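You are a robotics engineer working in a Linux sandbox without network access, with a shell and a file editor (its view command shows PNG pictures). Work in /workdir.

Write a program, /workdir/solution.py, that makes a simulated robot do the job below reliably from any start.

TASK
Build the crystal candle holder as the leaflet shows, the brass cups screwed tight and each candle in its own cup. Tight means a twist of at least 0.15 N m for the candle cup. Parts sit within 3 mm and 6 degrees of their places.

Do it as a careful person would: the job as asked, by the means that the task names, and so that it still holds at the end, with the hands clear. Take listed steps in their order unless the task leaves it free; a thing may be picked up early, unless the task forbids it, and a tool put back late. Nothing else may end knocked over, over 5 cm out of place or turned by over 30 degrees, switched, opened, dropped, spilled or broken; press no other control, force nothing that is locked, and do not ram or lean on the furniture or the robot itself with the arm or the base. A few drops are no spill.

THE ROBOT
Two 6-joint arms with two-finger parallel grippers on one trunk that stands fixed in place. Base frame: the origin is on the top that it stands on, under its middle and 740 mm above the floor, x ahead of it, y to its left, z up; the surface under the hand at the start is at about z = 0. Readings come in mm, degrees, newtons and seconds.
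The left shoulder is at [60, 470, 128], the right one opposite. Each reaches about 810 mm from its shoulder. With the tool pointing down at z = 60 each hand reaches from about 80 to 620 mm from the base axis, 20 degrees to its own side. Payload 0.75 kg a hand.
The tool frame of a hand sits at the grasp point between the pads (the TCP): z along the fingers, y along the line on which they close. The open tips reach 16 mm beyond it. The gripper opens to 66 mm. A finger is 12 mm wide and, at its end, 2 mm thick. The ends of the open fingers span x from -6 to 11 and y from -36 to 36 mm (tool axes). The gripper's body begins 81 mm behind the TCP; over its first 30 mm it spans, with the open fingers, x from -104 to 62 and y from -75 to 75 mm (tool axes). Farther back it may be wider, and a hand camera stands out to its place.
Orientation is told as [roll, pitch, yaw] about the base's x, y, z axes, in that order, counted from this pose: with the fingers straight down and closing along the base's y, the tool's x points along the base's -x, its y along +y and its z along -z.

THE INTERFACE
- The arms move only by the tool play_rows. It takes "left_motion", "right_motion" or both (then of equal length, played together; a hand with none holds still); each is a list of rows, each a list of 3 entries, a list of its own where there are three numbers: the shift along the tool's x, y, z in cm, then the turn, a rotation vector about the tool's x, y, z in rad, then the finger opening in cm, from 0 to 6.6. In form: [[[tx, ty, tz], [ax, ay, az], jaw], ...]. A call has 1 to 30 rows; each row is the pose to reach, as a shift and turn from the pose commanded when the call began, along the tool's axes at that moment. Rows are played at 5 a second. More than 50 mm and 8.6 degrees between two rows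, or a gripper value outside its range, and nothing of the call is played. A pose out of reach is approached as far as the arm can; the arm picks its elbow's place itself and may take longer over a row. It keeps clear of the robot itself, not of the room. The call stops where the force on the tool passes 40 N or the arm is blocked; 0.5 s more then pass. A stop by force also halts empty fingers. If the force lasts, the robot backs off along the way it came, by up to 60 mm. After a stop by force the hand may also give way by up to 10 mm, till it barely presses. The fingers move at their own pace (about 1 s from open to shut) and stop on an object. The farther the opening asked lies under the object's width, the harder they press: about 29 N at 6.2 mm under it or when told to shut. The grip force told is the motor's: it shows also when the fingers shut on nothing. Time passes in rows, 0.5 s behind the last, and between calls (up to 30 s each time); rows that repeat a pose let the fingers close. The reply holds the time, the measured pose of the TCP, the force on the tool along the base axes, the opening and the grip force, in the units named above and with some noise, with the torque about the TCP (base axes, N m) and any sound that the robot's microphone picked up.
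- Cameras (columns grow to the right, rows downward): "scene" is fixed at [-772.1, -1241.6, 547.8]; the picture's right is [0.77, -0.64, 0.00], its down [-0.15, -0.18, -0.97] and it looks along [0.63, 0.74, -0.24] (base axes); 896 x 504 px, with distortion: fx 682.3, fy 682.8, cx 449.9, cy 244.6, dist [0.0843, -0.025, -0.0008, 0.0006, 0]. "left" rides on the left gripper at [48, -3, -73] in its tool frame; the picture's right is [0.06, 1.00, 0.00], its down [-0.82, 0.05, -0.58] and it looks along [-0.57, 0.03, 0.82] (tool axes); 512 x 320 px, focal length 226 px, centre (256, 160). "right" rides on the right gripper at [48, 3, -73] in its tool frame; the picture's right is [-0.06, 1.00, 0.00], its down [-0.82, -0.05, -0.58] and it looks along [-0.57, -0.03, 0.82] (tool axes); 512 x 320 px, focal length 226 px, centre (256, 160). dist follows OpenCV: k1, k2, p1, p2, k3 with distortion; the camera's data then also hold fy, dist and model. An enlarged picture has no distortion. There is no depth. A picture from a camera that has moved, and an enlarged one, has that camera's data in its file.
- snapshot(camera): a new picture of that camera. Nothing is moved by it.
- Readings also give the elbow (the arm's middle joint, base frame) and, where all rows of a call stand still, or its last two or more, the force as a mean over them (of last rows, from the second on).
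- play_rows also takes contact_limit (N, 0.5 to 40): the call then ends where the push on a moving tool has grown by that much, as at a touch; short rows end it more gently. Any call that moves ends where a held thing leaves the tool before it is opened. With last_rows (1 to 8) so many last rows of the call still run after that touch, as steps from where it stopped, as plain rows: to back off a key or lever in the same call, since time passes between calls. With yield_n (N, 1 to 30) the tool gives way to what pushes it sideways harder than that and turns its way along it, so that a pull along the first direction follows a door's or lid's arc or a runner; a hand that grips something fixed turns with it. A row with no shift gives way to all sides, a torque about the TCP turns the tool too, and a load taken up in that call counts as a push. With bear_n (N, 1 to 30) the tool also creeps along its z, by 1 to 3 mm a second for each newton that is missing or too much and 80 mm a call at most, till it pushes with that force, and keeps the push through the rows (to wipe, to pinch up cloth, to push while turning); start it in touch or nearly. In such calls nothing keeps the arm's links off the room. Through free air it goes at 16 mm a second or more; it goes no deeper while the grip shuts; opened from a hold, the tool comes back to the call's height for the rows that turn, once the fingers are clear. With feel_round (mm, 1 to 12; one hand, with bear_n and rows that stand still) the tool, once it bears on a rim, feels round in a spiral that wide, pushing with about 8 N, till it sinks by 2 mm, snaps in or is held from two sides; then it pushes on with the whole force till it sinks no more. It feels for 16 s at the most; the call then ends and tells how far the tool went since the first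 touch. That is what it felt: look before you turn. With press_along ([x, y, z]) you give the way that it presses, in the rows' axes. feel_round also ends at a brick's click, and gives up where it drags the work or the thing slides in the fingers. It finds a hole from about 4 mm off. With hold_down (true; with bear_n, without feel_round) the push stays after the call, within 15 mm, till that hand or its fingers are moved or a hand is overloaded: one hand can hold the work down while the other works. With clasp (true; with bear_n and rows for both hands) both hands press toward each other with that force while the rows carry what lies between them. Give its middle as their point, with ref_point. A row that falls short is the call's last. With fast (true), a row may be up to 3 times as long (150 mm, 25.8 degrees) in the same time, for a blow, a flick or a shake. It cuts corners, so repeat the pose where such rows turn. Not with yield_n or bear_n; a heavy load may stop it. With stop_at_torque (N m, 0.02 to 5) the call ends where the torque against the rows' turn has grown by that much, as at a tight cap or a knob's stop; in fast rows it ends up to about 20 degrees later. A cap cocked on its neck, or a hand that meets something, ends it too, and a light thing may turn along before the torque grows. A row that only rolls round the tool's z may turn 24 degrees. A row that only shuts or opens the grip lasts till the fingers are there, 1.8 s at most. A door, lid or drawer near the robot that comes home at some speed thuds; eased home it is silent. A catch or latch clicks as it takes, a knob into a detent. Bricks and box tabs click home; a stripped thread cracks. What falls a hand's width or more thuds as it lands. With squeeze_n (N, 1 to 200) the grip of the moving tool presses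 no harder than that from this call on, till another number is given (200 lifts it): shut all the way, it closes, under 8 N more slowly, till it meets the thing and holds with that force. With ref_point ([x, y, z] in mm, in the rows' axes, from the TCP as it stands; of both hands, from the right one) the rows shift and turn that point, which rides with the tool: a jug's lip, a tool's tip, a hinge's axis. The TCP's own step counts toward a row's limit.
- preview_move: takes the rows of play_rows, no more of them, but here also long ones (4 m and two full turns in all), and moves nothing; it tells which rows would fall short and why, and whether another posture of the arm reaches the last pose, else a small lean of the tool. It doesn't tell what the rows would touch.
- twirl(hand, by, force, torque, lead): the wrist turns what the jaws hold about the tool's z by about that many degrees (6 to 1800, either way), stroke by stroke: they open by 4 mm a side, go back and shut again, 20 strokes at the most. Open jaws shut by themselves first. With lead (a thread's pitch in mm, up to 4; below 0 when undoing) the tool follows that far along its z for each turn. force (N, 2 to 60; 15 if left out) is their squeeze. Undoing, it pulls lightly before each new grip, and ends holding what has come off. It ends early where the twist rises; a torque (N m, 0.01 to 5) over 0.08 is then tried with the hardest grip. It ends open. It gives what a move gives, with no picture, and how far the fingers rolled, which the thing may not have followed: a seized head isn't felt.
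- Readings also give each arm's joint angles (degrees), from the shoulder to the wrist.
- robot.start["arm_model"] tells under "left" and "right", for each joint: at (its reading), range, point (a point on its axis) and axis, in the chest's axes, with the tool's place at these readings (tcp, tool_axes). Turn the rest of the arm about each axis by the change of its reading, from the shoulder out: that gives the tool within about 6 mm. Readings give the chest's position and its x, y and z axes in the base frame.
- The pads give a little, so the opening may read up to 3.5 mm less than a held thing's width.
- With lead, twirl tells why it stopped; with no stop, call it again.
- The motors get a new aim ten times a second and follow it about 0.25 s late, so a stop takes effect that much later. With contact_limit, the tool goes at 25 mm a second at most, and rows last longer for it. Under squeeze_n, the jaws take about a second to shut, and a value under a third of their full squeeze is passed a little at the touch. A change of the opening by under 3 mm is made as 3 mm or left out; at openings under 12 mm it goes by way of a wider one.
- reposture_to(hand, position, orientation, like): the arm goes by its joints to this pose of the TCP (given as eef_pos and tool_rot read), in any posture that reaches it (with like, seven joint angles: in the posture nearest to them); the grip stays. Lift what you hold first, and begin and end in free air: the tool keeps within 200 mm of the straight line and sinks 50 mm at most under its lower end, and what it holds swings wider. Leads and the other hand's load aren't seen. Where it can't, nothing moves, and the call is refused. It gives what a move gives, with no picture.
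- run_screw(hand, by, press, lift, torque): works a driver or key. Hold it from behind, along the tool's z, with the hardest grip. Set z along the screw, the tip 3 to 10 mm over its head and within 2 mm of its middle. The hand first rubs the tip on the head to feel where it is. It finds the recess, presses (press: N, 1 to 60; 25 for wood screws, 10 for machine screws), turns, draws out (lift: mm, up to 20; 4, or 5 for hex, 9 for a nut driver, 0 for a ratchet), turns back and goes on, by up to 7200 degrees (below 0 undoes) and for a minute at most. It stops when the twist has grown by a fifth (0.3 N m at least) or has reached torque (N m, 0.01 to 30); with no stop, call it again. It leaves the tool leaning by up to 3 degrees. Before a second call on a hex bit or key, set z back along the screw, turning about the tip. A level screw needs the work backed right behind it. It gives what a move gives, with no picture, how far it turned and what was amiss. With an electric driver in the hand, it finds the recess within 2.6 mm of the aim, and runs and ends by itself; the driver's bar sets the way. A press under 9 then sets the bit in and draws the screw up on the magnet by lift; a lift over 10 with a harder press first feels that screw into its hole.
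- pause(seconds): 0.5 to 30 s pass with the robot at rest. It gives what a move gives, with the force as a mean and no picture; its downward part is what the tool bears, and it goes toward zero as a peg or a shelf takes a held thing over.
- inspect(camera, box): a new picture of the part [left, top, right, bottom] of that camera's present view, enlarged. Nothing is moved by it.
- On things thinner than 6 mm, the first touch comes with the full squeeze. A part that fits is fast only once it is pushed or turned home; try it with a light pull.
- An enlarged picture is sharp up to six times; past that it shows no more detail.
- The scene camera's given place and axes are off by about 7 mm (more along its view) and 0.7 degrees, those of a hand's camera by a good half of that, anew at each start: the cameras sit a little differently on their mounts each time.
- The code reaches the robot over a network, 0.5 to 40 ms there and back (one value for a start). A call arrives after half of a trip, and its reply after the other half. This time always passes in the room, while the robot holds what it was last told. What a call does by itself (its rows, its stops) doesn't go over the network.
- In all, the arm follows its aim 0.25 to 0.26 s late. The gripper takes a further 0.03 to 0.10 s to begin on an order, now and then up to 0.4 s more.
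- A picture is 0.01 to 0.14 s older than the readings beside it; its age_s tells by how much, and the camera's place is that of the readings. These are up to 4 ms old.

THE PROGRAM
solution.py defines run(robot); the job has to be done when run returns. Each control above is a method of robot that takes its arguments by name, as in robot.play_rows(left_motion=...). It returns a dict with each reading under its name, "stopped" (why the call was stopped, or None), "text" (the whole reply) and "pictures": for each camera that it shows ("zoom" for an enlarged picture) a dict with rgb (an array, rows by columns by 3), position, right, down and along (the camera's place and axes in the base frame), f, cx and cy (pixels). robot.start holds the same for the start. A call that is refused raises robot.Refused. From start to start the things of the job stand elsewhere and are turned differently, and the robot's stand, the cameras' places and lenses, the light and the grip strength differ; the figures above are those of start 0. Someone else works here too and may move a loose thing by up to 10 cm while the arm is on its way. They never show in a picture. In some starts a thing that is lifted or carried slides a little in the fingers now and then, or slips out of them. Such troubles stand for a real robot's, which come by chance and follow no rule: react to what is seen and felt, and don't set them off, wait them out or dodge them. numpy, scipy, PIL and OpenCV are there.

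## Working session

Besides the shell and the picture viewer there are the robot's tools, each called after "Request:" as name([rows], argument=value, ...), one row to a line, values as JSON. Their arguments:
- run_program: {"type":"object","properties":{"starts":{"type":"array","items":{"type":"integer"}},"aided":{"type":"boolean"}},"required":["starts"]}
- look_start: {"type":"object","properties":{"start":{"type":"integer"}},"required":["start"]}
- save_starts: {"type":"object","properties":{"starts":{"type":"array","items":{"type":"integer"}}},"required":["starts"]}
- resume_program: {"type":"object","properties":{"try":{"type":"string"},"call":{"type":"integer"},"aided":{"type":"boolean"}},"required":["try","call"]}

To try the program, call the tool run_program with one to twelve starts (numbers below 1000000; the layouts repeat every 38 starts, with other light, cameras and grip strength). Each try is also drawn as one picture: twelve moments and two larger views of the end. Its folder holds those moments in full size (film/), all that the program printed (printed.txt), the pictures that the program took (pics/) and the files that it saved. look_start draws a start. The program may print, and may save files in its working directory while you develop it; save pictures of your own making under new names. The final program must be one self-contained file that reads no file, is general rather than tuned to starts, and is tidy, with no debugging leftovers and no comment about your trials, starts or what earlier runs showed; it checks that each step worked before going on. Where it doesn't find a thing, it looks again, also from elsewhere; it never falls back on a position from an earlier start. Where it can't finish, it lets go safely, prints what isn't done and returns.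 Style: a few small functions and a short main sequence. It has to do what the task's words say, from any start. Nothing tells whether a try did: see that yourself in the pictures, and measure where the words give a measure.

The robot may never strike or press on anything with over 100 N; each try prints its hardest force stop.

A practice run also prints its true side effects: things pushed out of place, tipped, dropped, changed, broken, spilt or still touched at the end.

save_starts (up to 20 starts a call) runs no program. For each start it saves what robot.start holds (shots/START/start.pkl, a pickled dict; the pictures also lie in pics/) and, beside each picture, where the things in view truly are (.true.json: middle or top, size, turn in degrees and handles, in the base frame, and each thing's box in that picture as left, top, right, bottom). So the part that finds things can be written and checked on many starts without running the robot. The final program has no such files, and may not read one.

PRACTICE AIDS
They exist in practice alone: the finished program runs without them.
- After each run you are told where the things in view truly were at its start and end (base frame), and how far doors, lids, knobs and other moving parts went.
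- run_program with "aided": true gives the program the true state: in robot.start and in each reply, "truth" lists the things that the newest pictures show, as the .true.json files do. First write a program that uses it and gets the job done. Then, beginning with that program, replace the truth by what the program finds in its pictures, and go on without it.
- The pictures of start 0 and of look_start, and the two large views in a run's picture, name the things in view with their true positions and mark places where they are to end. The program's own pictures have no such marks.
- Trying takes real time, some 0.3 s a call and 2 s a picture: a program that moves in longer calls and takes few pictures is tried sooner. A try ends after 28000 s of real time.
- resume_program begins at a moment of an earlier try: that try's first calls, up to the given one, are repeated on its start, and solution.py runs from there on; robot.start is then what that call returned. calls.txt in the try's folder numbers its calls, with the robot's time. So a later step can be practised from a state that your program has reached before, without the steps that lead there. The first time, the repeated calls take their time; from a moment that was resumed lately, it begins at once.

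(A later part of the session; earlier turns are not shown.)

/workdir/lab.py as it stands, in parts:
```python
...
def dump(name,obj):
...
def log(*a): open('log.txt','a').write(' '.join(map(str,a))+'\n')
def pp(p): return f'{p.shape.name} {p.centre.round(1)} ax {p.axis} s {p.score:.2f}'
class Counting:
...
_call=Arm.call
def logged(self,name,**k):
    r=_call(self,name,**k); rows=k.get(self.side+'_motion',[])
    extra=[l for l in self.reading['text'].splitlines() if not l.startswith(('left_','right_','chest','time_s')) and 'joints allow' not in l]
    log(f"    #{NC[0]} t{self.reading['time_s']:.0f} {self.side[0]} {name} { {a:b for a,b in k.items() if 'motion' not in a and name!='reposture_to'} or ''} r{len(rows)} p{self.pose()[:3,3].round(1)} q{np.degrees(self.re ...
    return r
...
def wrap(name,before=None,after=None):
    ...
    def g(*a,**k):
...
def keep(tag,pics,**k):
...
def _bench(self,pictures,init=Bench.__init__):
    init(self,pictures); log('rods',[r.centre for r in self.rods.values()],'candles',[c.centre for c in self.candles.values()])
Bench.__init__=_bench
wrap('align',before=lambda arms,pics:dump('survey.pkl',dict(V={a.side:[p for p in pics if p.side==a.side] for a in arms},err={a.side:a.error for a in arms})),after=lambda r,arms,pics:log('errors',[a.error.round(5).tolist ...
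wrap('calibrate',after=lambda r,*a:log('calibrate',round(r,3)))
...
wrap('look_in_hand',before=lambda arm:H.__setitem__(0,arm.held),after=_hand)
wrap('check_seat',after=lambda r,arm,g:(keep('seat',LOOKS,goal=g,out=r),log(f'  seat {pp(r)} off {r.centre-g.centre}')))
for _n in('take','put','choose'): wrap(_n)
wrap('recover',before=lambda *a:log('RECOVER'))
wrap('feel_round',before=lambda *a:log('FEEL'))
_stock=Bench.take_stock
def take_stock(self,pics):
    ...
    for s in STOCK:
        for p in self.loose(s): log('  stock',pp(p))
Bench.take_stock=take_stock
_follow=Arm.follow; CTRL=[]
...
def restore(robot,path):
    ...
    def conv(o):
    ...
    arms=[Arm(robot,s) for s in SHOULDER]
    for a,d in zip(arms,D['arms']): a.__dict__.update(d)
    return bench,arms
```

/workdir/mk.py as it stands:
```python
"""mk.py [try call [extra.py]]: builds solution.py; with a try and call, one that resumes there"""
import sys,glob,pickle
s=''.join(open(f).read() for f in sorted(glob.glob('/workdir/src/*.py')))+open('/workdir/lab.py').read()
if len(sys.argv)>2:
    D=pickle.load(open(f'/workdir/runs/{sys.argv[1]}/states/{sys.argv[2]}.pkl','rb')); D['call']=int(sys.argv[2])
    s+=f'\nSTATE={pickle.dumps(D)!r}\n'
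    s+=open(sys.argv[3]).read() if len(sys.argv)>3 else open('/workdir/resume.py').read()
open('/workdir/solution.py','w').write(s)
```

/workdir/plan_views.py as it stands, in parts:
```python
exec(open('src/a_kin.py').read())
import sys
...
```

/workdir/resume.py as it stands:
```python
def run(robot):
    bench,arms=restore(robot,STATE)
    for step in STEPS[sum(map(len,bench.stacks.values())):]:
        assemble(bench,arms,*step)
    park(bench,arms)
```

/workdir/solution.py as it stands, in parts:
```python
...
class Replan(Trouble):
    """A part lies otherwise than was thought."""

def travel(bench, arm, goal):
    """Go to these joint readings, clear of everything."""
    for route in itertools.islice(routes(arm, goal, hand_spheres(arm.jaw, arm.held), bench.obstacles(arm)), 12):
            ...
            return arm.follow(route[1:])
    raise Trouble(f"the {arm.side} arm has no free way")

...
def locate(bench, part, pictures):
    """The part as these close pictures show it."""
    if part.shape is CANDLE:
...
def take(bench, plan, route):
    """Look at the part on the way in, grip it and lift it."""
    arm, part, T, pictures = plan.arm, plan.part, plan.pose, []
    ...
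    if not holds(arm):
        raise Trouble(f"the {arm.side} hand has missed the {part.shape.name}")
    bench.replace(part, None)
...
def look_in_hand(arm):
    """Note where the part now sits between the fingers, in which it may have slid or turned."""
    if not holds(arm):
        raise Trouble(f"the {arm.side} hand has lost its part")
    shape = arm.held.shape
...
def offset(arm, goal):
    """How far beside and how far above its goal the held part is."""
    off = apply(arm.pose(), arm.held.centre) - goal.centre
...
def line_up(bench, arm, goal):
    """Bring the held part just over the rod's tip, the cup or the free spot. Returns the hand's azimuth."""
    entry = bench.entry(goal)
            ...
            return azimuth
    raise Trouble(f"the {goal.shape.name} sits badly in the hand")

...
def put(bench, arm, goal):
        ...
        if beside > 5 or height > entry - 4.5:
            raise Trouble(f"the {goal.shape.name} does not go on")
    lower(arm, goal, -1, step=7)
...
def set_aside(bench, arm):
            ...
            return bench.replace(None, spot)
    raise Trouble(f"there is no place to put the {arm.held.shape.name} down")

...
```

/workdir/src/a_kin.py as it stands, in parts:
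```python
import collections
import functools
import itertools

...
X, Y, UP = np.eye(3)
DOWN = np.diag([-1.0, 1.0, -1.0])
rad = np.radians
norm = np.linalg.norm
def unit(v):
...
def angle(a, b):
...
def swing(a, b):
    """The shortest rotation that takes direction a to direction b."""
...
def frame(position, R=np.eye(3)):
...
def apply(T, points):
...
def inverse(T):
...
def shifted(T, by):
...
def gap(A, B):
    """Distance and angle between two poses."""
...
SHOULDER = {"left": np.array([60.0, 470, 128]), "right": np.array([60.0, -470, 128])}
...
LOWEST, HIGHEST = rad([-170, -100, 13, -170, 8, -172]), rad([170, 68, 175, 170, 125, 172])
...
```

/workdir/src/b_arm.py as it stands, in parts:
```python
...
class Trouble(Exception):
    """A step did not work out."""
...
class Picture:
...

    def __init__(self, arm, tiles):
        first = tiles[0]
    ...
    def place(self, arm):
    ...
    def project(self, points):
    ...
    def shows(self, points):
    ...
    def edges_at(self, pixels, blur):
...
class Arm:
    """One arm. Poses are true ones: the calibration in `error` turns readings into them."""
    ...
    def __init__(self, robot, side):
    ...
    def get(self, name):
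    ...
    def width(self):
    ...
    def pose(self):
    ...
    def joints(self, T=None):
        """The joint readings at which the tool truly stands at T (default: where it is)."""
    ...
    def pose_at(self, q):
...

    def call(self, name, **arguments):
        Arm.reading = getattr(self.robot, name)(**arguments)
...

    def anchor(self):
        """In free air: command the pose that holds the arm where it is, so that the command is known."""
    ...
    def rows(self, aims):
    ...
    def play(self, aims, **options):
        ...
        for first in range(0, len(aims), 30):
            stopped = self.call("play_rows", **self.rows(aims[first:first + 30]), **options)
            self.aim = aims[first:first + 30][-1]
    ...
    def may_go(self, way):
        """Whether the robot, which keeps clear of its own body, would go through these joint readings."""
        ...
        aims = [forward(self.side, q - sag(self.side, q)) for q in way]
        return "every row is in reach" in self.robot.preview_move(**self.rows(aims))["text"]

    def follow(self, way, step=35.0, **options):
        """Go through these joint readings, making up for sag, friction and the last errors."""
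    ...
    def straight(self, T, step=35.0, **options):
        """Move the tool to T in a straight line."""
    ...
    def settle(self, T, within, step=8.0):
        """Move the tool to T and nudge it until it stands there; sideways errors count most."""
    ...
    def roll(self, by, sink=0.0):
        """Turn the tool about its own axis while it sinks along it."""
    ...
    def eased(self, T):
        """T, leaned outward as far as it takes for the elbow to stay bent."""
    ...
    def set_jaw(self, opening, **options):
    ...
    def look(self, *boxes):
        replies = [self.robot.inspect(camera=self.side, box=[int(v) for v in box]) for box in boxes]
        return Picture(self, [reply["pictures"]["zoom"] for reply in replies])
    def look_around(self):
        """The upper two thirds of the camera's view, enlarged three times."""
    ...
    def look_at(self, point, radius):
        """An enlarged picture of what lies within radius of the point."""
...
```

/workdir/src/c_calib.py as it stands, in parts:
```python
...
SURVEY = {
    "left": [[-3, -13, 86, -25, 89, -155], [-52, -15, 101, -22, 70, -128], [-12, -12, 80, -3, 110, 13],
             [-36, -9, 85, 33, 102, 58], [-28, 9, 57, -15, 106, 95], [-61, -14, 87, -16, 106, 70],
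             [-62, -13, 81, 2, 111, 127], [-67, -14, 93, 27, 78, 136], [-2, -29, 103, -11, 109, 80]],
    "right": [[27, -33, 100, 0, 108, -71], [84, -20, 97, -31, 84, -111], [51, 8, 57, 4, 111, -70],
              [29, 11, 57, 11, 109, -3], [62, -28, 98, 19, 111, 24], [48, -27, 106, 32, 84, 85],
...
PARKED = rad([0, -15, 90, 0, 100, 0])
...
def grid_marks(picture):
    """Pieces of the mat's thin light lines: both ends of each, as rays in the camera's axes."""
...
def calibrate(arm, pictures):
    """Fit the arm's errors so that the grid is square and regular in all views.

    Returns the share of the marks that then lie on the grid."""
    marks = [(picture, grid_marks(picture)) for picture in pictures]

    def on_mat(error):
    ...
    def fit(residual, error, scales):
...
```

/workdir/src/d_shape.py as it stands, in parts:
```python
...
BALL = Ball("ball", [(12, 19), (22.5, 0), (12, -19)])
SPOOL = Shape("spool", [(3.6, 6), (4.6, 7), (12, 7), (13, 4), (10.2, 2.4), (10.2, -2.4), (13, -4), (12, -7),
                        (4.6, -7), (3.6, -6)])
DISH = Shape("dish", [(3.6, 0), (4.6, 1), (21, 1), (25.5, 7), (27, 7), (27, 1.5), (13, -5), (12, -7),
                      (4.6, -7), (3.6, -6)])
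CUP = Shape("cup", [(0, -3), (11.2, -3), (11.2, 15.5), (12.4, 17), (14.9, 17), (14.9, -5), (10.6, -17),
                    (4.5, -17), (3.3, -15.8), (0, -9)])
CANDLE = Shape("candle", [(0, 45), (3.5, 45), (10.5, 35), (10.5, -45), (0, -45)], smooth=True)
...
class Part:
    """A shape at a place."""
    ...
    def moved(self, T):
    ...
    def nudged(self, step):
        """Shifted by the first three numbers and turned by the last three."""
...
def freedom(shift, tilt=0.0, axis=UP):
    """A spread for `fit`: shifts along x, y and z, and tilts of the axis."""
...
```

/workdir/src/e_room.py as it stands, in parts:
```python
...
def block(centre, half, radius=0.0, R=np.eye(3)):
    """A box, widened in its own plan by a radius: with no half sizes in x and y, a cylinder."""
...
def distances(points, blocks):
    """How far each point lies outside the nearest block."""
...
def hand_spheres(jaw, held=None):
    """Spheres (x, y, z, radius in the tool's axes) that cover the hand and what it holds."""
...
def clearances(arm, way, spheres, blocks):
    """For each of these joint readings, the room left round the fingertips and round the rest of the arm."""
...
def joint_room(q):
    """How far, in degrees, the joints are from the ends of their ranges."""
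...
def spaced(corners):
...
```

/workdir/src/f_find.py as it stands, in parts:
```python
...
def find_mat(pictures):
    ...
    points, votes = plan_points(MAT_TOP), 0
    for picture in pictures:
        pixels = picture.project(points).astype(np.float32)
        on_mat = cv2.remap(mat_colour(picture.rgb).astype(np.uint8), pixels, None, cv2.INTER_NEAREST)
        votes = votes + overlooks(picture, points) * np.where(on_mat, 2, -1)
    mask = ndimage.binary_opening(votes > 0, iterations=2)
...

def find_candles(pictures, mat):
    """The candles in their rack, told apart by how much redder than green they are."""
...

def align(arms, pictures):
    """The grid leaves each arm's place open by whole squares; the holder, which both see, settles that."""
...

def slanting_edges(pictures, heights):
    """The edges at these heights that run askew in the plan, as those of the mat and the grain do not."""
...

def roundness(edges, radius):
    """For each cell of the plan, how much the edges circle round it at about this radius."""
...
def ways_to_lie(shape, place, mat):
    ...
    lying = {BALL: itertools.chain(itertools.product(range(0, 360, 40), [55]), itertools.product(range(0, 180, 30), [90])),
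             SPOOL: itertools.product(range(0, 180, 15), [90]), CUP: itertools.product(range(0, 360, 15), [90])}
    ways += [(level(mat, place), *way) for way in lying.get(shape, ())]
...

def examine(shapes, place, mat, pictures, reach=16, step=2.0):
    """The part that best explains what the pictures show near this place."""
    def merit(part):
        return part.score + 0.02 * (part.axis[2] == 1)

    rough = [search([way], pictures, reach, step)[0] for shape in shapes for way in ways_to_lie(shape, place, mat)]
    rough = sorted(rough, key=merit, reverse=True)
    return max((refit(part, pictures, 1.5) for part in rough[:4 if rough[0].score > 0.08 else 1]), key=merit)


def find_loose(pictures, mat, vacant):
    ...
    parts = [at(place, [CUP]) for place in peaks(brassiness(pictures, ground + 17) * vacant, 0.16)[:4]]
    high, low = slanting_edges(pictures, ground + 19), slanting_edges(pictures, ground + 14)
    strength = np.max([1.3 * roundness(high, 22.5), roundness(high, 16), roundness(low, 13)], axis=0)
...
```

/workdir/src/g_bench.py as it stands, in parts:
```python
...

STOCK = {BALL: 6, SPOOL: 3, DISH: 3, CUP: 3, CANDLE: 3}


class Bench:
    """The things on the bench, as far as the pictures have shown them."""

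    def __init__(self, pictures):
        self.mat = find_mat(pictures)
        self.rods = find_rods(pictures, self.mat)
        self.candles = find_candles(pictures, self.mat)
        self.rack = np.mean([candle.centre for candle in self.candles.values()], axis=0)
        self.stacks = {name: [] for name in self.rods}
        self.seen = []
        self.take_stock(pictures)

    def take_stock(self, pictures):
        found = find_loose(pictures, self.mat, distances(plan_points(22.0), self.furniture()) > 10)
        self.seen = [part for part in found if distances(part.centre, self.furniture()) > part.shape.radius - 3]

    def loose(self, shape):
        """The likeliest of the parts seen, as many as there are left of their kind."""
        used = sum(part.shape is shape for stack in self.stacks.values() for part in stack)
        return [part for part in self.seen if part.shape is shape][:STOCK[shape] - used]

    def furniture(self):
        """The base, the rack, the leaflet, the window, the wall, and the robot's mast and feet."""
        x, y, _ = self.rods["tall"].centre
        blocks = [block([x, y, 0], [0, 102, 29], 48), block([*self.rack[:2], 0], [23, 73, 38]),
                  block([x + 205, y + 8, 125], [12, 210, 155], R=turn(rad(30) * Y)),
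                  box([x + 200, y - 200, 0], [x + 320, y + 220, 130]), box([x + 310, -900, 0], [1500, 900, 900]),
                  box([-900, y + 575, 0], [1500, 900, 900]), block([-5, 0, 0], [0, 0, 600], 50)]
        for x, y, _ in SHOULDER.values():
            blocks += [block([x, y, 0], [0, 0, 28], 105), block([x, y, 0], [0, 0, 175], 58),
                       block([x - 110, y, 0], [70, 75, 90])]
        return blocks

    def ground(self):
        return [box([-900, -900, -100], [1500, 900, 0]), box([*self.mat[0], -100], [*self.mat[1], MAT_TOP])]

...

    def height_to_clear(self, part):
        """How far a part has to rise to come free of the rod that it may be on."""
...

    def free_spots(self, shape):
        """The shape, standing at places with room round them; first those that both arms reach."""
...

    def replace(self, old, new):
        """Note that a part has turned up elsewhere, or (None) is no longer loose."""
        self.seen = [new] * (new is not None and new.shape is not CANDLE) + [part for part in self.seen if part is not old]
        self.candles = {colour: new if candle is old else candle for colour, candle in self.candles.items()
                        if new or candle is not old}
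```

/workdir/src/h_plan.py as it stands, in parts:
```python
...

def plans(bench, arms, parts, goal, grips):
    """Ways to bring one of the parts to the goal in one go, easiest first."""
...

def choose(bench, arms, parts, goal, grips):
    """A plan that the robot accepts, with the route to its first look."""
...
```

```bash
cd /workdir && cp -r src src_old1 && python - <<'E'
def sub(f,a,b):
    s=open(f).read(); assert a in s,(f,a); open(f,'w').write(s.replace(a,b))
def cut(f,a,b,new):
    s=open(f).read(); i=s.index(a); j=s.index(b,i) if b else len(s); open(f,'w').write(s[:i]+new+s[j:])
# ---- arm
cut('src/b_arm.py','    def call(self','    def anchor','''    def ask(self, name, **arguments):
        try:
            return getattr(self.robot, name)(**arguments)
        except self.robot.Refused as refusal:
            raise Trouble(f"{name} was refused: {refusal}") from None

    def call(self, name, **arguments):
        Arm.reading = self.ask(name, **arguments)
        return self.reading["stopped"]

''')
sub('src/b_arm.py','self.robot.preview_move(**self.rows(aims))','self.ask("preview_move", **self.rows(aims))')
sub('src/b_arm.py','self.robot.inspect(camera','self.ask("inspect", camera')
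# ---- calibration
sub('src/c_calib.py','''    """Fit the arm's errors so that the grid is square and regular in all views.

    Returns the share of the marks that then lie on the grid."""
    marks = [(picture, grid_marks(picture)) for picture in pictures]
''','''    """Fit the arm's errors so that the grid is square and regular in all views."""
    marks = [(picture, grid_marks(picture)) for picture in pictures]
    if sum(len(rays) for _, rays in marks) < 200:
        raise Trouble(f"the {arm.side} camera does not show the mat's grid")
''')
sub('src/c_calib.py','''    for picture in pictures:
        picture.place(arm)
    return share
''','''    if share < 0.85:
        arm.error = np.zeros(17)
        raise Trouble(f"the {arm.side} arm's views of the grid do not agree")
    for picture in pictures:
        picture.place(arm)
    return share
''')
# ---- finding
cut('src/f_find.py','def find_candles','def align','''def find_slots(pictures, mat):
    """The three candles as they stand in their rack."""
    row = [Part(CANDLE, [0, n * RACK_PITCH, RACK_FLOOR - CANDLE.bottom]) for n in (-1, 0, 1)]
    return sweep(row, pictures, mat, "candles")


def redness(candle, pictures):
    """How much redder than green the candle is, where the pictures are not overexposed."""
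    ratios = []
    for picture in pictures:
        sideways = unit(np.cross(candle.axis, picture.eye - candle.centre))
        points = np.array([candle.centre + up * candle.axis + out * sideways for up in range(0, 38, 3) for out in range(-6, 7, 3)])
        u, v = picture.project(points[picture.shows(points)]).astype(int).T
        ratios += [(r + 1.0) / (g + 1.0) for r, g, b in picture.rgb[v, u] if max(r, g, b) < 245]
    return np.median(ratios or [1.0])


''')
sub('src/f_find.py','''SPOOL: itertools.product(range(0, 180, 15), [90]), CUP: itertools.product(range(0, 360, 15), [90])}''','''SPOOL: itertools.product(range(0, 180, 15), [90]), CUP: itertools.product(range(0, 360, 15), [90]),
             CANDLE: itertools.product(range(0, 360, 8), [90])}''')
cut('src/f_find.py','def slanting_edges','def roundness','''def plan_edges(pictures, heights):
    """The edges that the pictures show at these heights, in the plan: real along x and y, imaginary askew."""
    points, field, count = plan_points(heights), 0, 0
    for picture in pictures:
        seen, pixels = overlooks(picture, points), picture.project(points)
        along_x = unit(picture.project(points + X) - pixels) @ [1, 1j]
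        edges = picture.edges_at(pixels, picture.f / (picture.eye[2] - 20))
        field, count = field + seen * edges * np.conj(along_x) ** 2, count + seen
    return field / np.sqrt(count * (count + 1.0) + 1e-6)


''')
sub('src/f_find.py','high, low = slanting_edges(pictures, ground + 19), slanting_edges(pictures, ground + 14)','high, low = (plan_edges(pictures, ground + height).imag for height in (19, 14))  # the grid and the grain run square')
s=open('src/f_find.py').read()
s+='''

def find_fallen_candles(pictures, mat, vacant):
    """What seem to be candles lying in the vacant cells of the plan, likeliest first."""
    return []
'''
open('src/f_find.py','w').write(s)
# ---- bench
cut('src/g_bench.py','    def __init__','    def furniture','''    def __init__(self, pictures):
        self.mat = find_mat(pictures)
        self.rods = find_rods(pictures, self.mat)
        self.slots = find_slots(pictures, self.mat)
        self.stacks = {name: [] for name in self.rods}
        self.seen, self.candles, self.empty = [], {}, []
        self.take_stock(pictures)

    def take_stock(self, pictures):
        """Find the parts that are still loose; candles get their names by the order of their colours."""
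        vacant = distances(plan_points(22.0), self.furniture()) > 10
        self.seen = [part for part in find_loose(pictures, self.mat, vacant)
                     if distances(part.centre, self.furniture()) > part.shape.radius - 3
                     and (part.score > 0.25 or all(norm(part.centre - place) > 20 for place in self.empty))]
        colours = [colour for rod, colour in COLOURS.items() if CANDLE not in (part.shape for part in self.stacks[rod])]
        candles = [candle for candle in (refit(slot, pictures, 1) for slot in self.slots) if candle.score > 0.18]
        if len(candles) < len(colours):
            candles += find_fallen_candles(pictures, self.mat, vacant)
        candles = sorted(candles[:len(colours)], key=lambda candle: redness(candle, pictures))
        self.candles = dict(zip(colours if len(candles) == len(colours) else itertools.count(), candles))

    def loose(self, shape):
        """The likeliest of the parts seen, as many as there are left of their kind."""
        used = sum(part.shape is shape for stack in self.stacks.values() for part in stack)
        return [part for part in self.seen if part.shape is shape][:STOCK[shape] - used]

    def parts_for(self, shape, rod):
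        if shape is CANDLE:
            return [candle for colour, candle in self.candles.items() if colour == COLOURS[rod]]
        return self.loose(shape)

''')
sub('src/g_bench.py','''CANDLE: 3}
''','''CANDLE: 3}
COLOURS = dict(medium="green", tall="cream", short="pink")  # from the least red to the reddest
THREAD = 3.5  # how far above its seat a cup rests before it is screwed
''')
sub('src/g_bench.py','block([*self.rack[:2], 0], [23, 73, 38])','block([*self.slots[1].centre[:2], 0], [23, 73, 38])')
cut('src/g_bench.py','    def replace',None,'''    def replace(self, old, new):
        """Note that a part has turned up elsewhere, or (None) that it is no longer loose."""
        self.seen = [new] * (new is not None and new.shape is not CANDLE) + [part for part in self.seen if part is not old]
        self.candles = {colour: new if candle is old else candle for colour, candle in self.candles.items()
                        if new or candle is not old}
''')
# ---- plan
cut('src/h_plan.py','def plans','def choose','''def plans(bench, arms, parts, goal):
    """Ways to bring one of the parts to the goal in one go, easiest first."""
    found = []
    for arm, grip in itertools.product(arms, GRIPS[goal.shape]):
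        held = goal.moved(inverse(grasp_pose(goal, grip, 0)))
        put_ease = way_to_put(bench, arm, held, goal)[0] * (1 - 0.002 * abs(grip[2] - 10))
        for part in parts if put_ease > 0 else ():
            found += [Plan(put_ease * take_ease * bench.luck(), arm, part, T, goal)
                      for take_ease, T in ways_to_take(bench, arm, part, grip)]
    return sorted(found, key=lambda plan: -plan.ease)


def detours(bench, arms, parts, goal):
    """Ways to stand one of the parts on a free spot from which it can be brought to the goal."""
    found = []
    for spot in bench.free_spots(goal.shape)[:12] if parts else ():
        onward = plans(bench, arms, [spot], goal)
        if onward:
            first = plans(bench, arms, parts, spot)
            found += [plan._replace(ease=plan.ease * onward[0].ease) for plan in first]
            if first and first[0].ease * onward[0].ease > 0.6:
                break
    return sorted(found, key=lambda plan: -plan.ease)


''')
s=open('src/h_plan.py').read().replace(' * bench.luck()','').replace('goal, grips)','goal)')
s+='''

def way_to_screw(bench, arm, cup):
    """The ease of working on the cup from above, the pose in which strokes begin, and their angle."""
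    q = arm.joints(backed(arm.eased(frame(cup.centre + 10 * UP, DOWN)), 8))
    circle = [np.r_[q[:5], wrist] for wrist in rad(np.arange(-150, 151, 5))]
    tips, rest = clearances(arm, circle, hand_spheres(opening(CUP)), near(bench.obstacles(arm), cup.centre))
    runs, _ = ndimage.label((tips > 1) & (rest > 9))
    if not runs.any() or joint_room(circle[30]) < 3:
        return 0.0, None, 0.0
    longest = np.nonzero(runs == np.bincount(runs)[1:].argmax() + 1)[0]
    T, stroke = arm.pose_at(circle[longest[0]]), circle[longest[-1]][5] - circle[longest[0]][5]
    return min(stroke, 2) * min(1, joint_room(circle[30]) / 25) / (1 + 20 * angle(T[:3, 2], -UP)), T, stroke
'''
open('src/h_plan.py','w').write(s)
E
cat > src/i_work.py <<'E'


# ---------------------------------------------------------------- handling the parts

class Replan(Trouble):
    """A part lies otherwise than was thought."""


def travel(bench, arm, goal):
    """Go to these joint readings, clear of everything."""
    for route in itertools.islice(routes(arm, goal, hand_spheres(arm.jaw, arm.held), bench.obstacles(arm)), 12):
        if arm.may_go(spaced(route)):
            return arm.follow(route[1:])
    raise Trouble(f"the {arm.side} arm has no free way")


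def park(bench, arms, but=None):
    for arm in arms:
        if arm is not but and np.abs(arm.joints() - PARKED).max() > rad(3):
            travel(bench, arm, PARKED)


def holds(arm):
    return arm.held is not None and -7 < arm.width() - 2 * arm.held.shape.radius < 2.5


def locate(bench, part, pictures):
    """The part as these close pictures show it."""
    afresh = examine([part.shape], part.centre[:2], bench.mat, pictures, reach=10, step=0.7)
    seen = max(refit(part, pictures, 2), afresh, key=merit)
    if seen.score < 0.17:
        bench.empty.append(part.centre)
        raise Trouble(f"a {part.shape.name} is not where it was seen")
    bench.replace(part, seen)
    alike = abs(seen.axis @ part.axis) if part.shape in (BALL, SPOOL) else seen.axis @ part.axis
    if norm(seen.centre - part.centre) > 6 or alike < np.cos(rad(12)):
        raise Replan
    return seen


def take(bench, plan, route):
    """Look at the part on the way in, grip it and lift it."""
    arm, part, T, pictures = plan.arm, plan.part, plan.pose, []
    arm.follow(route[1:])
    for back in (LOOK_BACK, 25):
        arm.settle(backed(T, back), within=4, step=15)
        pictures.append(arm.look_at(part.centre, max(part.shape.radius + 20, part.shape.top + 8)))
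        seen = locate(bench, part, pictures)
        R = swing(part.axis * np.sign(part.axis @ seen.axis), seen.axis)
        T, part = frame(seen.centre + R @ (T[:3, 3] - part.centre), R @ T[:3, :3]), seen
    arm.settle(T, within=1.0)
    arm.set_jaw(0, squeeze_n=200)
    arm.held = part.moved(inverse(arm.pose()))
    arm.held.axis, arm.held.centre[1] = -arm.held.axis * np.sign(arm.held.axis[2]), 0
    if not holds(arm):
        raise Trouble(f"the {arm.side} hand has missed the {part.shape.name}")
    bench.replace(part, None)
    arm.straight(shifted(T, LIFT * UP), step=10)


def look_in_hand(arm):
    """Note where the part now sits between the fingers, in which it may have slid or turned."""
    if not holds(arm):
        raise Trouble(f"the {arm.side} hand has lost its part")
    shape = arm.held.shape
    picture = arm.look_at(apply(arm.pose(), arm.held.centre), max(shape.radius, shape.top) + 12)
    picture.clear = picture.seamless > 0
    R, expected = picture.tool[:3, :3].T, arm.held.moved(picture.tool)
    spread = np.block([[R * [[2], [0.5], [2]], np.zeros((3, 3))], [np.zeros((2, 3)), R[:2] * [[0.015], [0.05]]]])
    guesses = [arm.held.nudged([x, 0, z, 0, tilt / 20, 0]) for x, z, tilt in itertools.product((-4, 0, 4), repeat=3)]
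    fits = [fit([guess.moved(picture.tool)], [picture], spread, outermost if shape is BALL else agreement)[0] for guess in guesses]
    best = max(fits, key=lambda part: part.score - 0.006 * norm(part.centre - expected.centre) - 0.2 * angle(part.axis, expected.axis))
    arm.held = best.moved(inverse(picture.tool))


def let_go(arm, shape):
    """Open the fingers and back away."""
    arm.set_jaw(opening(shape))
    arm.held = None
    arm.straight(arm.eased(backed(arm.pose(), RETREAT)), step=10)


def seated(goal, pictures, within=2.5):
    """The part as the pictures show it at its goal, or None if it is not there."""
    seen = fit([goal], pictures, freedom([1, 1, 2], 0.03))[0]
    off = seen.centre - goal.centre
    return seen if seen.score > 0.18 and norm(off[:2]) < 4.5 and abs(off[2]) < within else None


def check_seat(arm, goal, within=2.5):
    seen = seated(goal, [arm.look_at(goal.centre, max(goal.shape.radius, goal.shape.top) + 15)], within)
    if seen is None:
        raise Trouble(f"the {goal.shape.name} is not in its place")
    return seen


def offset(arm, goal):
    """How far beside and how far above its goal the held part is."""
    off = apply(arm.pose(), arm.held.centre) - goal.centre
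    return norm(off[:2]), off[2]


def above(arm, goal, azimuth, height):
    """The tool pose that has the held part upright at this height above its goal."""
    return shifted(holding(arm.held, goal, azimuth), height * UP)


def line_up(bench, arm, goal):
    """Bring the held part just over the rod's tip, the cup or the free spot. Returns the hand's azimuth."""
    entry = bench.entry(goal)
    for _ in range(3):
        comfort, azimuth = way_to_put(bench, arm, arm.held, goal)
        if not comfort:
            break
        hover = arm.eased(above(arm, goal, azimuth, entry + HOVER))
        travel(bench, arm, arm.joints(hover))
        look_in_hand(arm)
        if gap(hover, arm.eased(above(arm, goal, azimuth, entry + HOVER)))[1] < rad(6):
            arm.settle(arm.eased(above(arm, goal, azimuth, entry + 7)), within=1.5, step=4)
            arm.settle(above(arm, goal, azimuth, entry + 2), within=0.8, step=3)
            return azimuth
    raise Trouble(f"the {goal.shape.name} sits badly in the hand")


def thread(arm, goal, azimuth, entry):
    """Start the held part onto its rod or into its cup; where it meets a rim, feel for the hole."""
    deepest = min(8, entry + 1)
    for depth in (1, 4, deepest):
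        arm.straight(above(arm, goal, azimuth, entry - depth), step=2)
    if offset(arm, goal)[1] > entry - deepest / 2:
        arm.call("play_rows", **arm.rows([arm.aim]), bear_n=4, feel_round=5, press_along=(-UP @ arm.aim[:3, :3]).tolist())
        arm.anchor()
    beside, height = offset(arm, goal)
    if beside > 5 or height > entry - deepest / 2 or not holds(arm):
        raise Trouble(f"the {goal.shape.name} does not go on")


def put(bench, arm, goal):
    """Bring the held part down to its goal (on a rod, in a cup or on the bench) and let go."""
    azimuth = line_up(bench, arm, goal)
    if bench.entry(goal):
        thread(arm, goal, azimuth, bench.entry(goal))
    down = shifted(arm.pose(), -(offset(arm, goal)[1] + 1) * UP)
    for _ in range(4):
        arm.straight(down, step=7)
        if offset(arm, goal)[1] < 1:
            break
    let_go(arm, goal.shape)
    return check_seat(arm, goal)


def bring(bench, arms, goal, rod):
    """Bring a part to the goal, by way of a free spot where it cannot be done in one go."""
    for _ in range(5):
        plan, route = choose(bench, arms, bench.parts_for(goal.shape, rod), goal)
        park(bench, arms, but=plan.arm)
        try:
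            take(bench, plan, route)
        except Replan:
            continue
        seen = put(bench, plan.arm, plan.goal)
        if plan.goal is goal:
            return
        bench.add(seen, rod)
    raise Trouble(f"no {goal.shape.name} could be taken")


# ---------------------------------------------------------------- screwing the cups

LIGHT_GRIP, TIGHT = 8, 0.27  # N; N m as read, the wrist's own friction included


def run_down(arm, T, stroke, turns):
    """Turn the cup clockwise, stroke by stroke, with a grip so light that it slips once the cup is seated."""
    for _ in range(int(np.ceil(2 * np.pi * turns / stroke))):
        arm.settle(T, within=1.2, step=4)
        arm.set_jaw(0, squeeze_n=LIGHT_GRIP)
        arm.roll(stroke, sink=1.5)
        arm.set_jaw(opening(CUP))
        arm.roll(-stroke, sink=-1.5)


def tighten(arm, T):
    """Turn the cup in small steps with a firm grip. Tells whether the twist has risen to tight."""
    arm.settle(T, within=1.2, step=4)
    arm.set_jaw(0, squeeze_n=200)
    for _ in range(14):
        arm.roll(rad(3))
        tight = arm.get("wrist_torque")[2] > TIGHT
        if tight:
            break
    arm.set_jaw(opening(CUP))
    return tight


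def screw(bench, arms, rod):
    """Screw the cup that rests on this rod down and tight."""
    cup = bench.stacks[rod][-1]
    (comfort, T, stroke), arm = max(((way_to_screw(bench, arm, cup), arm) for arm in arms), key=lambda way: way[0][0])
    if not comfort:
        raise Trouble(f"no hand can turn the {rod} cup")
    park(bench, arms, but=arm)
    arm.jaw = opening(CUP)
    travel(bench, arm, arm.joints(arm.eased(backed(T, 32))))
    T = shifted(T, (check_seat(arm, cup, within=6).centre - cup.centre) * [1, 1, 0])
    arm.settle(arm.eased(backed(T, 24)), within=2)
    for turns in (3.5, 1, 1):
        run_down(arm, T, stroke, turns)
        if tighten(arm, T):
            let_go(arm, CUP)
            return check_seat(arm, cup, within=1.8)
    let_go(arm, CUP)
    raise Trouble(f"the {rod} cup does not get tight")


# ---------------------------------------------------------------- looking over the bench, and mishaps

def survey(arm, go, scatter):
    """Pictures of the arm's half of the bench from high up; with a scatter, from other places each time."""
    views = []
    for posture in SURVEY[arm.side]:
        try:
            go(np.minimum(rad(posture + np.random.uniform(-scatter, scatter, 6) * [1, 0.3, 0.3, 1, 1, 3]), HIGHEST - 0.1))
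            views.append(arm.look_around())
        except Trouble as trouble:
            print(trouble)
    go(PARKED)
    return views


def get_to_know(arms):
    """Raise the hands, calibrate the arms and find everything on the bench."""
    for arm in arms:
        arm.anchor()
        arm.follow([arm.joints() + rad([0, -25, 25, 0, 0, 0]) * (arm.joints()[2] < rad(50))])
        arm.straight(shifted(arm.pose(), UP * max(0, 280 - arm.pose()[2, 3])))
        arm.follow([PARKED])
    for scatter in (0, 3, 3):
        try:
            views = [survey(arm, lambda q: arm.follow([q]), scatter) for arm in arms]
            for arm, pictures in zip(arms, views):
                calibrate(arm, pictures)
            align(arms, sum(views, []))
            return Bench(sum(views, []))
        except Trouble as trouble:
            print(trouble)
    raise Trouble("the things on the bench could not be found")


def set_aside(bench, arm, rod):
    """Lift the held part off the rod that it may be on, and stand it on a free spot."""
    rise = bench.entry(arm.held.moved(arm.pose())) + HOVER
    arm.straight(arm.eased(shifted(arm.pose(), max(rise, 0) * UP)), step=7)
    look_in_hand(arm)
    for spot in bench.free_spots(arm.held.shape):
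        if way_to_put(bench, arm, arm.held, spot)[0] > 0.2:
            return bench.add(put(bench, arm, spot), rod)
    raise Trouble(f"there is no place to put the {arm.held.shape.name} down")


def recover(bench, arms, rod):
    """Put down what a hand still holds; or else look over the bench again, and return those pictures."""
    for _ in range(3):
        try:
            for arm in arms:
                arm.anchor()
                if holds(arm):
                    set_aside(bench, arm, rod)
                    return []
                if arm.jaw == 0:
                    let_go(arm, arm.held.shape if arm.held else CUP)
            park(bench, arms)
            pictures = sum((survey(arm, lambda q: travel(bench, arm, q), 6) for arm in arms), [])
            bench.take_stock(pictures)
            return pictures
        except Trouble as trouble:
            print(trouble)
    raise Trouble("the hands could not be cleared")


def give_up(bench, arms):
    """Lower what a hand still holds until it rests on something, let go, and take the hands away."""
    for arm in arms:
        with contextlib.suppress(Trouble):
            if holds(arm):
                arm.straight(shifted(arm.pose(), -apply(arm.pose(), arm.held.centre)[2] * UP), step=8, contact_limit=10)
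        with contextlib.suppress(Trouble):
            if arm.jaw == 0:
                let_go(arm, BALL)
            park(bench, [arm])


# ---------------------------------------------------------------- the job

STEPS = [(BALL, "tall"), (BALL, "medium"), (BALL, "short"), (SPOOL, "tall"), (SPOOL, "medium"), (BALL, "tall"),
         (BALL, "medium"), (SPOOL, "tall"), (BALL, "tall"), (DISH, "tall"), (DISH, "medium"), (DISH, "short"),
         (CUP, "short"), (CUP, "medium"), (CUP, "tall"), (CANDLE, "short"), (CANDLE, "medium"), (CANDLE, "tall")]


def assemble(bench, arms, shape, rod):
    """Put the next part on this rod, and screw it tight if it is a cup."""
    seat = bench.seat(shape, rod)
    goal = Part(shape, seat.centre + THREAD * UP * (shape is CUP))
    placed = False
    for _ in range(6):
        try:
            if not placed:
                bring(bench, arms, goal, rod)
            placed = True
            bench.stacks[rod] += [seat] * (seat not in bench.stacks[rod])
            if shape is CUP:
                screw(bench, arms, rod)
            return
        except Trouble as trouble:
            print(trouble)
            pictures = recover(bench, arms, rod)
            placed = bool(pictures and seated(goal, pictures, 2.5 + THREAD * (shape is CUP)))
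            if not placed and seat in bench.stacks[rod]:
                bench.stacks[rod].pop()
    raise Trouble(f"the {shape.name} could not be put on the {rod} rod")


def run(robot):
    arms, bench, steps = [Arm(robot, side) for side in SHOULDER], None, list(STEPS)
    try:
        bench = get_to_know(arms)
        while steps:
            assemble(bench, arms, *steps[0])
            steps.pop(0)
        park(bench, arms)
    except Trouble as trouble:
        if bench:
            give_up(bench, arms)
        print(f"Stopped, because {trouble}. Not done:", ", ".join(f"{shape.name} on the {rod} rod" for shape, rod in steps))
E
python - <<'E'
def sub(f,a,b):
    s=open(f).read(); assert a in s,(f,a); open(f,'w').write(s.replace(a,b))
def cut(f,a,b,new):
    s=open(f).read(); i=s.index(a); j=s.index(b,i) if b else len(s); open(f,'w').write(s[:i]+new+s[j:])
sub('src/a_kin.py','import collections\n','import collections\nimport contextlib\n')
sub('src/f_find.py','''def examine(shapes, place, mat, pictures, reach=16, step=2.0):
    """The part that best explains what the pictures show near this place."""
    def merit(part):
        return part.score + 0.02 * (part.axis[2] == 1)

''','''def merit(part):
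    return part.score + 0.02 * (part.axis[2] == 1)


def examine(shapes, place, mat, pictures, reach=16, step=2.0):
    """The part that best explains what the pictures show near this place."""
''')
cut('src/g_bench.py','    def height_to_clear','    def free_spots','')
cut('src/g_bench.py','    def replace',None,'''    def add(self, part, rod):
        """Note a part, meant for this rod, that has been put down on the bench."""
        if part.shape is CANDLE:
            self.candles[COLOURS[rod]] = part
        else:
            self.seen.insert(0, part)

    def replace(self, old, new):
        """Note that a part has turned up elsewhere, or (None) that it is no longer loose."""
        self.seen = [new if part is old else part for part in self.seen if new or part is not old]
        self.candles = {colour: new if candle is old else candle for colour, candle in self.candles.items()
                        if new or candle is not old}
''')
# lab
sub('lab.py',"wrap('check_seat',after=lambda r,arm,g:(keep('seat',LOOKS,goal=g,out=r),log(f'  seat {pp(r)} off {r.centre-g.centre}')))","""def _seat(g,pics,*a):
    r=fit([g],pics,freedom([1,1,2],.03))[0]; log(f'  seat {pp(r)} off {r.centre-g.centre}')
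    if len(pics)==1: keep('seat',pics,goal=g,out=r)
wrap('seated',before=_seat)
wrap('tighten',after=lambda r,*a:log('  tighten',r))
wrap('screw',before=lambda b,arms,rod:log('  screw',[(a.side,round(w[0],2),np.degrees(w[2]).round(),w[1] is not None and np.degrees(a.joints(w[1])).round()) for a in arms for w in [way_to_screw(b,a,b.stacks[rod][-1])]]))""")
sub('lab.py',"wrap('feel_round',before=lambda *a:log('FEEL'))\n","")
sub('lab.py',"    r=_call(self,name,**k); rows","    if 'feel_round' in k: log('FEEL')\n    r=_call(self,name,**k); rows")
sub('lab.py',"[c.centre for c in self.candles.values()])","{k:c.centre for k,c in self.candles.items()})")
sub('lab.py',"        for p in self.loose(s): log('  stock',pp(p))","        for p in self.loose(s): log('  stock',pp(p))\n    for k,p in self.candles.items(): log('  stock',k,pp(p))")
sub('lab.py',"wrap('align',before=lambda arms,pics:dump","wrap('calibrate',before=lambda arm,pics:dump(f'views_{arm.side}.pkl',pics) if 0 else log('marks',sum(len(grid_marks(p)) for p in pics)))\nwrap('align',before=lambda arms,pics:dump")
sub('lab.py',"    for a,d in zip(arms,D['arms']): a.__dict__.update(d)","""    for a,d in zip(arms,D['arms']): a.__dict__.update(d)
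    if not hasattr(bench,'slots'): bench.slots=[Part(CANDLE,bench.rack+n*45*Y) for n in(-1,0,1)]; bench.empty=[]""")
E
grep -n "park\|anchor" src/i_work.py | head -30; python mk.py 019_start38 715; grep '#715\|#714' runs/019_start38/log.txt | cut -c1-120; sed -n '712,722p' runs/019_start38/calls.txt | cut -c1-150
```

```text
17:def park(bench, arms, but=None):
132:        arm.anchor()
156:        park(bench, arms, but=plan.arm)
202:    park(bench, arms, but=arm)
234:        arm.anchor()
266:                arm.anchor()
272:            park(bench, arms)
290:            park(bench, [arm])
330:        park(bench, arms)
    #714 t682 r play_rows  r6 p[354.5 -75.3 136.2] q[54. 29. 67. -1. 86. 94.] F[ 0.   0.1 -2.1] M[ 0.06  0.   -0.07] w65
712 679.2 s play_rows
713 680.1 s play_rows
714 681.9 s play_rows
715 681.9 s inspect
716 683.7 s preview_move
717 684.7 s pause
718 685.4 s reposture_to
719 689.1 s play_rows
720 689.9 s play_rows
721 689.9 s inspect
722 691.1 s play_rows
```

```bash
cd /workdir && python - <<'E'
def sub(f,a,b):
    s=open(f).read(); assert a in s,(f,a); open(f,'w').write(s.replace(a,b))
sub('src/i_work.py','''        try:
            if not placed:
                bring''','''        try:
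            for arm in arms:
                arm.anchor()
            if not placed:
                bring''')
E
python mk.py 019_start38 715
```

```text
(no output)
```

Request:
resume_program(try="019_start38", call=715, aided=true)

```text
start 38: the program crashed; ended at 1413 s after 719 calls; force stops 0; side effects: none; picture: runs/023_start38/film.png
truly, at the start (base frame, mm): crystal ball middle [378.0, 244.0, 28.0], turned 121.0 degrees; spool spacer middle [167.0, 204.0, 12.0], turned -165.0 degrees; crystal ball middle [91.0, 61.0, 19.0], turned -144.0 degrees; drip dish middle [273.0, -185.0, 16.0], turned -32.0 degrees; green candle middle [220.0, -57.0, 59.0], turned -90.0 degrees; crystal ball middle [236.0, 424.0, 19.0], turned -102.0 degrees; spool spacer middle [207.0, 141.0, 16.0], turned -25.0 degrees; crystal ball middle [109.0, 229.0, 19.0], turned 178.0 degrees; spool spacer middle [363.0, 337.0, 16.0], turned 49.0 degrees; drip dish middle [256.0, -278.0, 16.0], turned 173.0 degrees; cream candle middle [220.0, -102.0, 59.0], turned -90.0 degrees; crystal ball middle [433.0, 376.0, 19.0], turned -125.0 degrees; drip dish middle [359.0, -174.0, 16.0], turned -83.0 degrees; pink candle middle [220.0, -12.0, 59.0], turned -90.0 degrees; candle cup middle [104.0, -140.0, 17.0], turned -51.0 degrees; candle cup middle [343.0, -320.0, 15.0], turned 178.0 degrees
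truly, at the end (base frame, mm): crystal ball middle [367.0, 28.0, 62.0], turned 82.0 degrees; spool spacer middle [367.0, 27.0, 88.0], turned -24.0 degrees; crystal ball middle [352.0, -71.0, 62.0], turned 46.0 degrees; drip dish middle [367.0, 27.0, 192.0], turned -41.0 degrees; green candle middle [220.0, -57.0, 59.0], turned -90.0 degrees; crystal ball middle [381.0, 127.0, 114.0], turned 174.0 degrees; spool spacer middle [367.0, 27.0, 140.0], turned -38.0 degrees; crystal ball middle [367.0, 27.0, 114.0], turned 153.0 degrees; spool spacer middle [382.0, 126.0, 88.0], turned 25.0 degrees; crystal ball middle [366.0, 27.0, 166.0], turned -156.0 degrees; drip dish middle [352.0, -71.0, 88.0], turned 164.0 degrees; cream candle middle [220.0, -102.0, 59.0], turned -90.0 degrees; crystal ball middle [380.0, 126.0, 62.0], turned 151.0 degrees; drip dish middle [380.0, 126.0, 140.0], turned -94.0 degrees; pink candle middle [220.0, -12.0, 59.0], turned -90.0 degrees; candle cup middle [352.0, -72.0, 106.0], turned 73.0 degrees
the left arm was stopped: stopped in row 14 (left hand): the held thing left the tool; the commanded pose is now the measured one
the left arm was stopped: stopped in row 9 (left hand): the held thing left the tool; the commanded pose is now the measured one
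the cup does not go on
the cup does not go on
the cup does not go on
the cup does not go on
Traceback (most recent call last):
  File "solution.py", line 1626, in run
    assemble(bench,arms,*step)
    ~~~~~~~~^^^^^^^^^^^^^^^^^^
  File "solution.py", line 1554, in g
    try: r=f(*a,**k)
           ~^^^^^^^^
  File "solution.py", line 1504, in assemble
    raise Trouble(f"the {shape.name} could not be put on the {rod} rod")
<run_path>.Trouble: the cup could not be put on the medium rod
```

```bash
cd /workdir && grep -v '^    ' runs/023_start38/log.txt | grep -v stock | cut -c1-200 | head -50
```

```text
STEP cup short call 715 real 372
  plan 0.99 right cup [ 108.9 -139.7   17.1] ax [0. 0. 1.] s 0.47 slant 15 -> [355.2 -74.3 109. ]
  locate cup [ 108.5 -139.3   17.4] ax [0. 0. 1.] s 0.51 moved [-0.34  0.41  0.31]
  locate cup [ 108.5 -139.3   17.4] ax [0. 0. 1.] s 0.51 moved [0.   0.02 0.09]
  in hand cup [ 1.3 -0.  12.8] ax [-0.26  0.   -0.97] s 0.46 moved [-0.4  -0.01 -0.05] [-0.07 -0.12  0.02] world cup [354.4 -78.  132.7] ax [ 0. -0.  1.] s 0.46
  seat cup [355.3 -74.4 109.2] ax [ 0.   -0.01  1.  ] s 0.46 off [ 0.17 -0.04  0.22]
  screw [('left', 0.0, np.float64(0.0), False), ('right', np.float64(1.92), np.float64(110.0), array([ 54.,  29.,  69.,  -1.,  83., -95.]))]
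  seat cup [354.7 -74.5 108.9] ax [ 0.01 -0.    1.  ] s 0.51 off [-0.47 -0.15  3.4 ]
  tighten True
  seat cup [354.5 -74.3 105.7] ax [ 0.01 -0.01  1.  ] s 0.53 off [-0.69 -0.04  0.18]
STEP cup medium call 822 real 537
  plan 0.80 right cup [ 347.8 -319.5   15. ] ax [-0.04 -1.    0.  ] s 0.35 slant 55 -> [355.1 125.7 161. ]
  locate cup [ 347.9 -319.6   15.1] ax [-0.04 -1.    0.  ] s 0.52 moved [ 0.09 -0.13  0.13]
  locate cup [ 348.  -319.6   15.1] ax [-0.03 -1.    0.  ] s 0.49 moved [ 0.05  0.05 -0.05]
  in hand cup [ 5.7  0.  10.7] ax [-0.81 -0.01 -0.59] s 0.45 moved [ 0.51  0.04 -0.51] [-0.04 -0.94  0.06] world cup [350.7 127.3 179.8] ax [-0.02 -0.    1.  ] s 0.45
  seat cup [354.5 125.7 160.8] ax [0. 0. 1.] s 0.43 off [-0.56  0.06 -0.2 ]
  screw [('left', np.float64(2.0), np.float64(300.0), array([ -49.,   19.,   74.,   -1.,   88., -150.])), ('right', 0.0, np.float64(0.0), False)]
  seat cup [354.5 125.7 160.5] ax [ 0.   -0.01  1.  ] s 0.50 off [-0.58 -0.02  2.95]
  !! screw: the left arm was stopped: stopped in row 14 (left hand): the held thing left the tool; the commanded pose is now the measured one
RECOVER
  seat cup [354.  126.  157.9] ax [-0.    0.01  1.  ] s 0.51 off [-1.12  0.29 -3.13]
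  screw [('left', np.float64(2.0), np.float64(300.0), array([ -49.,   19.,   74.,   -1.,   88., -150.])), ('right', 0.0, np.float64(0.0), False)]
  seat cup [353.5 126.8 157.4] ax [ 0.   -0.01  1.  ] s 0.51 off [-1.54  1.09 -0.1 ]
  !! screw: the left arm was stopped: stopped in row 9 (left hand): the held thing left the tool; the commanded pose is now the measured one
RECOVER
  seat cup [352.8 123.5 171.1] ax [-0.13 -0.05  0.99] s 0.04 off [-2.26 -2.23 10.12]
  plan 0.74 right cup [ 422.4 -321.1   14.4] ax [-0.04 -1.    0.  ] s 0.35 slant 55 -> [355.1 125.7 161. ]
  locate cup [ 422.6 -321.1   14.5] ax [-0.05 -1.    0.  ] s 0.54 moved [0.2  0.02 0.05]
  locate cup [ 422.8 -321.    14.2] ax [-0.05 -1.    0.  ] s 0.46 moved [ 0.14  0.12 -0.29]
  in hand cup [6.  0.  9.9] ax [-0.79  0.01 -0.62] s 0.44 moved [ 1.06  0.04 -1.62] [ 0.25 -2.92 -0.37] world cup [356.2 122.5 184.5] ax [-0.05 -0.    1.  ] s 0.44
FEEL
  !! put: the cup does not go on
RECOVER
  in hand cup [ 5.9  0.  10.4] ax [-0.79  0.01 -0.61] s 0.49 moved [-0.07 -0.03  0.52] [-0.11  0.19  0.14] world cup [355.4 131.6 179.1] ax [-0.06 -0.06  1.  ] s 0.49
  in hand cup [ 5.7 -0.  10.6] ax [-0.79  0.01 -0.61] s 0.52 moved [-0.21 -0.06  0.25] [-0.04 -0.04  0.05] world cup [132.9   2.6  35.1] ax [-0.   -0.01  1.  ] s 0.52
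  seat cup [129.8   0.9  17. ] ax [ 0. -0.  1.] s 0.52 off [-0.25  0.92  0.03]
  plan 0.98 left cup [129.8   0.9  17. ] ax [ 0. -0.  1.] s 0.52 slant 0 -> [355.1 125.7 161. ]
  locate cup [130.2   1.   17.1] ax [0. 0. 1.] s 0.57 moved [0.48 0.09 0.11]
  locate cup [130.2   1.   17. ] ax [0. 0. 1.] s 0.55 moved [-0.06  0.03 -0.11]
  in hand cup [ 1.   0.2 14.2] ax [-0.01  0.   -1.  ] s 0.47 moved [ 0.14  0.18 -0.25] [ 0.23  0.4  -0.  ] world cup [355.3 122.8 183.2] ax [0.01 0.01 1.  ] s 0.47
FEEL
  !! put: the cup does not go on
RECOVER
  in hand cup [ 1.1  0.3 14.1] ax [ 0.01 -0.   -1.  ] s 0.46 moved [ 0.11  0.08 -0.03] [-0.2  -1.17  0.  ] world cup [341.6 131.6 108.9] ax [-0.02 -0.    1.  ] s 0.46
  in hand cup [ 0.9  0.2 14.2] ax [ 0.01 -0.   -1.  ] s 0.49 moved [-0.12 -0.01  0.08] [-0.02 -0.19  0.  ] world cup [129.9  -1.4  34.3] ax [-0.    0.01  1.  ] s 0.49
  seat cup [129.9  -0.7  17.4] ax [-0.  0.  1.] s 0.57 off [-0.15 -0.71  0.36]
  plan 0.98 left cup [129.9  -0.7  17.4] ax [-0.  0.  1.] s 0.57 slant 0 -> [355.1 125.7 161. ]
  locate cup [129.7  -1.1  17. ] ax [0. 0. 1.] s 0.58 moved [-0.11 -0.43 -0.35]
  locate cup [129.7  -1.1  16.9] ax [0. 0. 1.] s 0.53 moved [-0.07  0.07 -0.1 ]
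  in hand cup [ 0.9  0.2 11.7] ax [-0.01 -0.   -1.  ] s 0.46 moved [ 1.7   0.23 -0.26] [-0.01  0.36 -0.  ] world cup [353.2 122.7 182.2] ax [0.01 0.   1.  ] s 0.46
```

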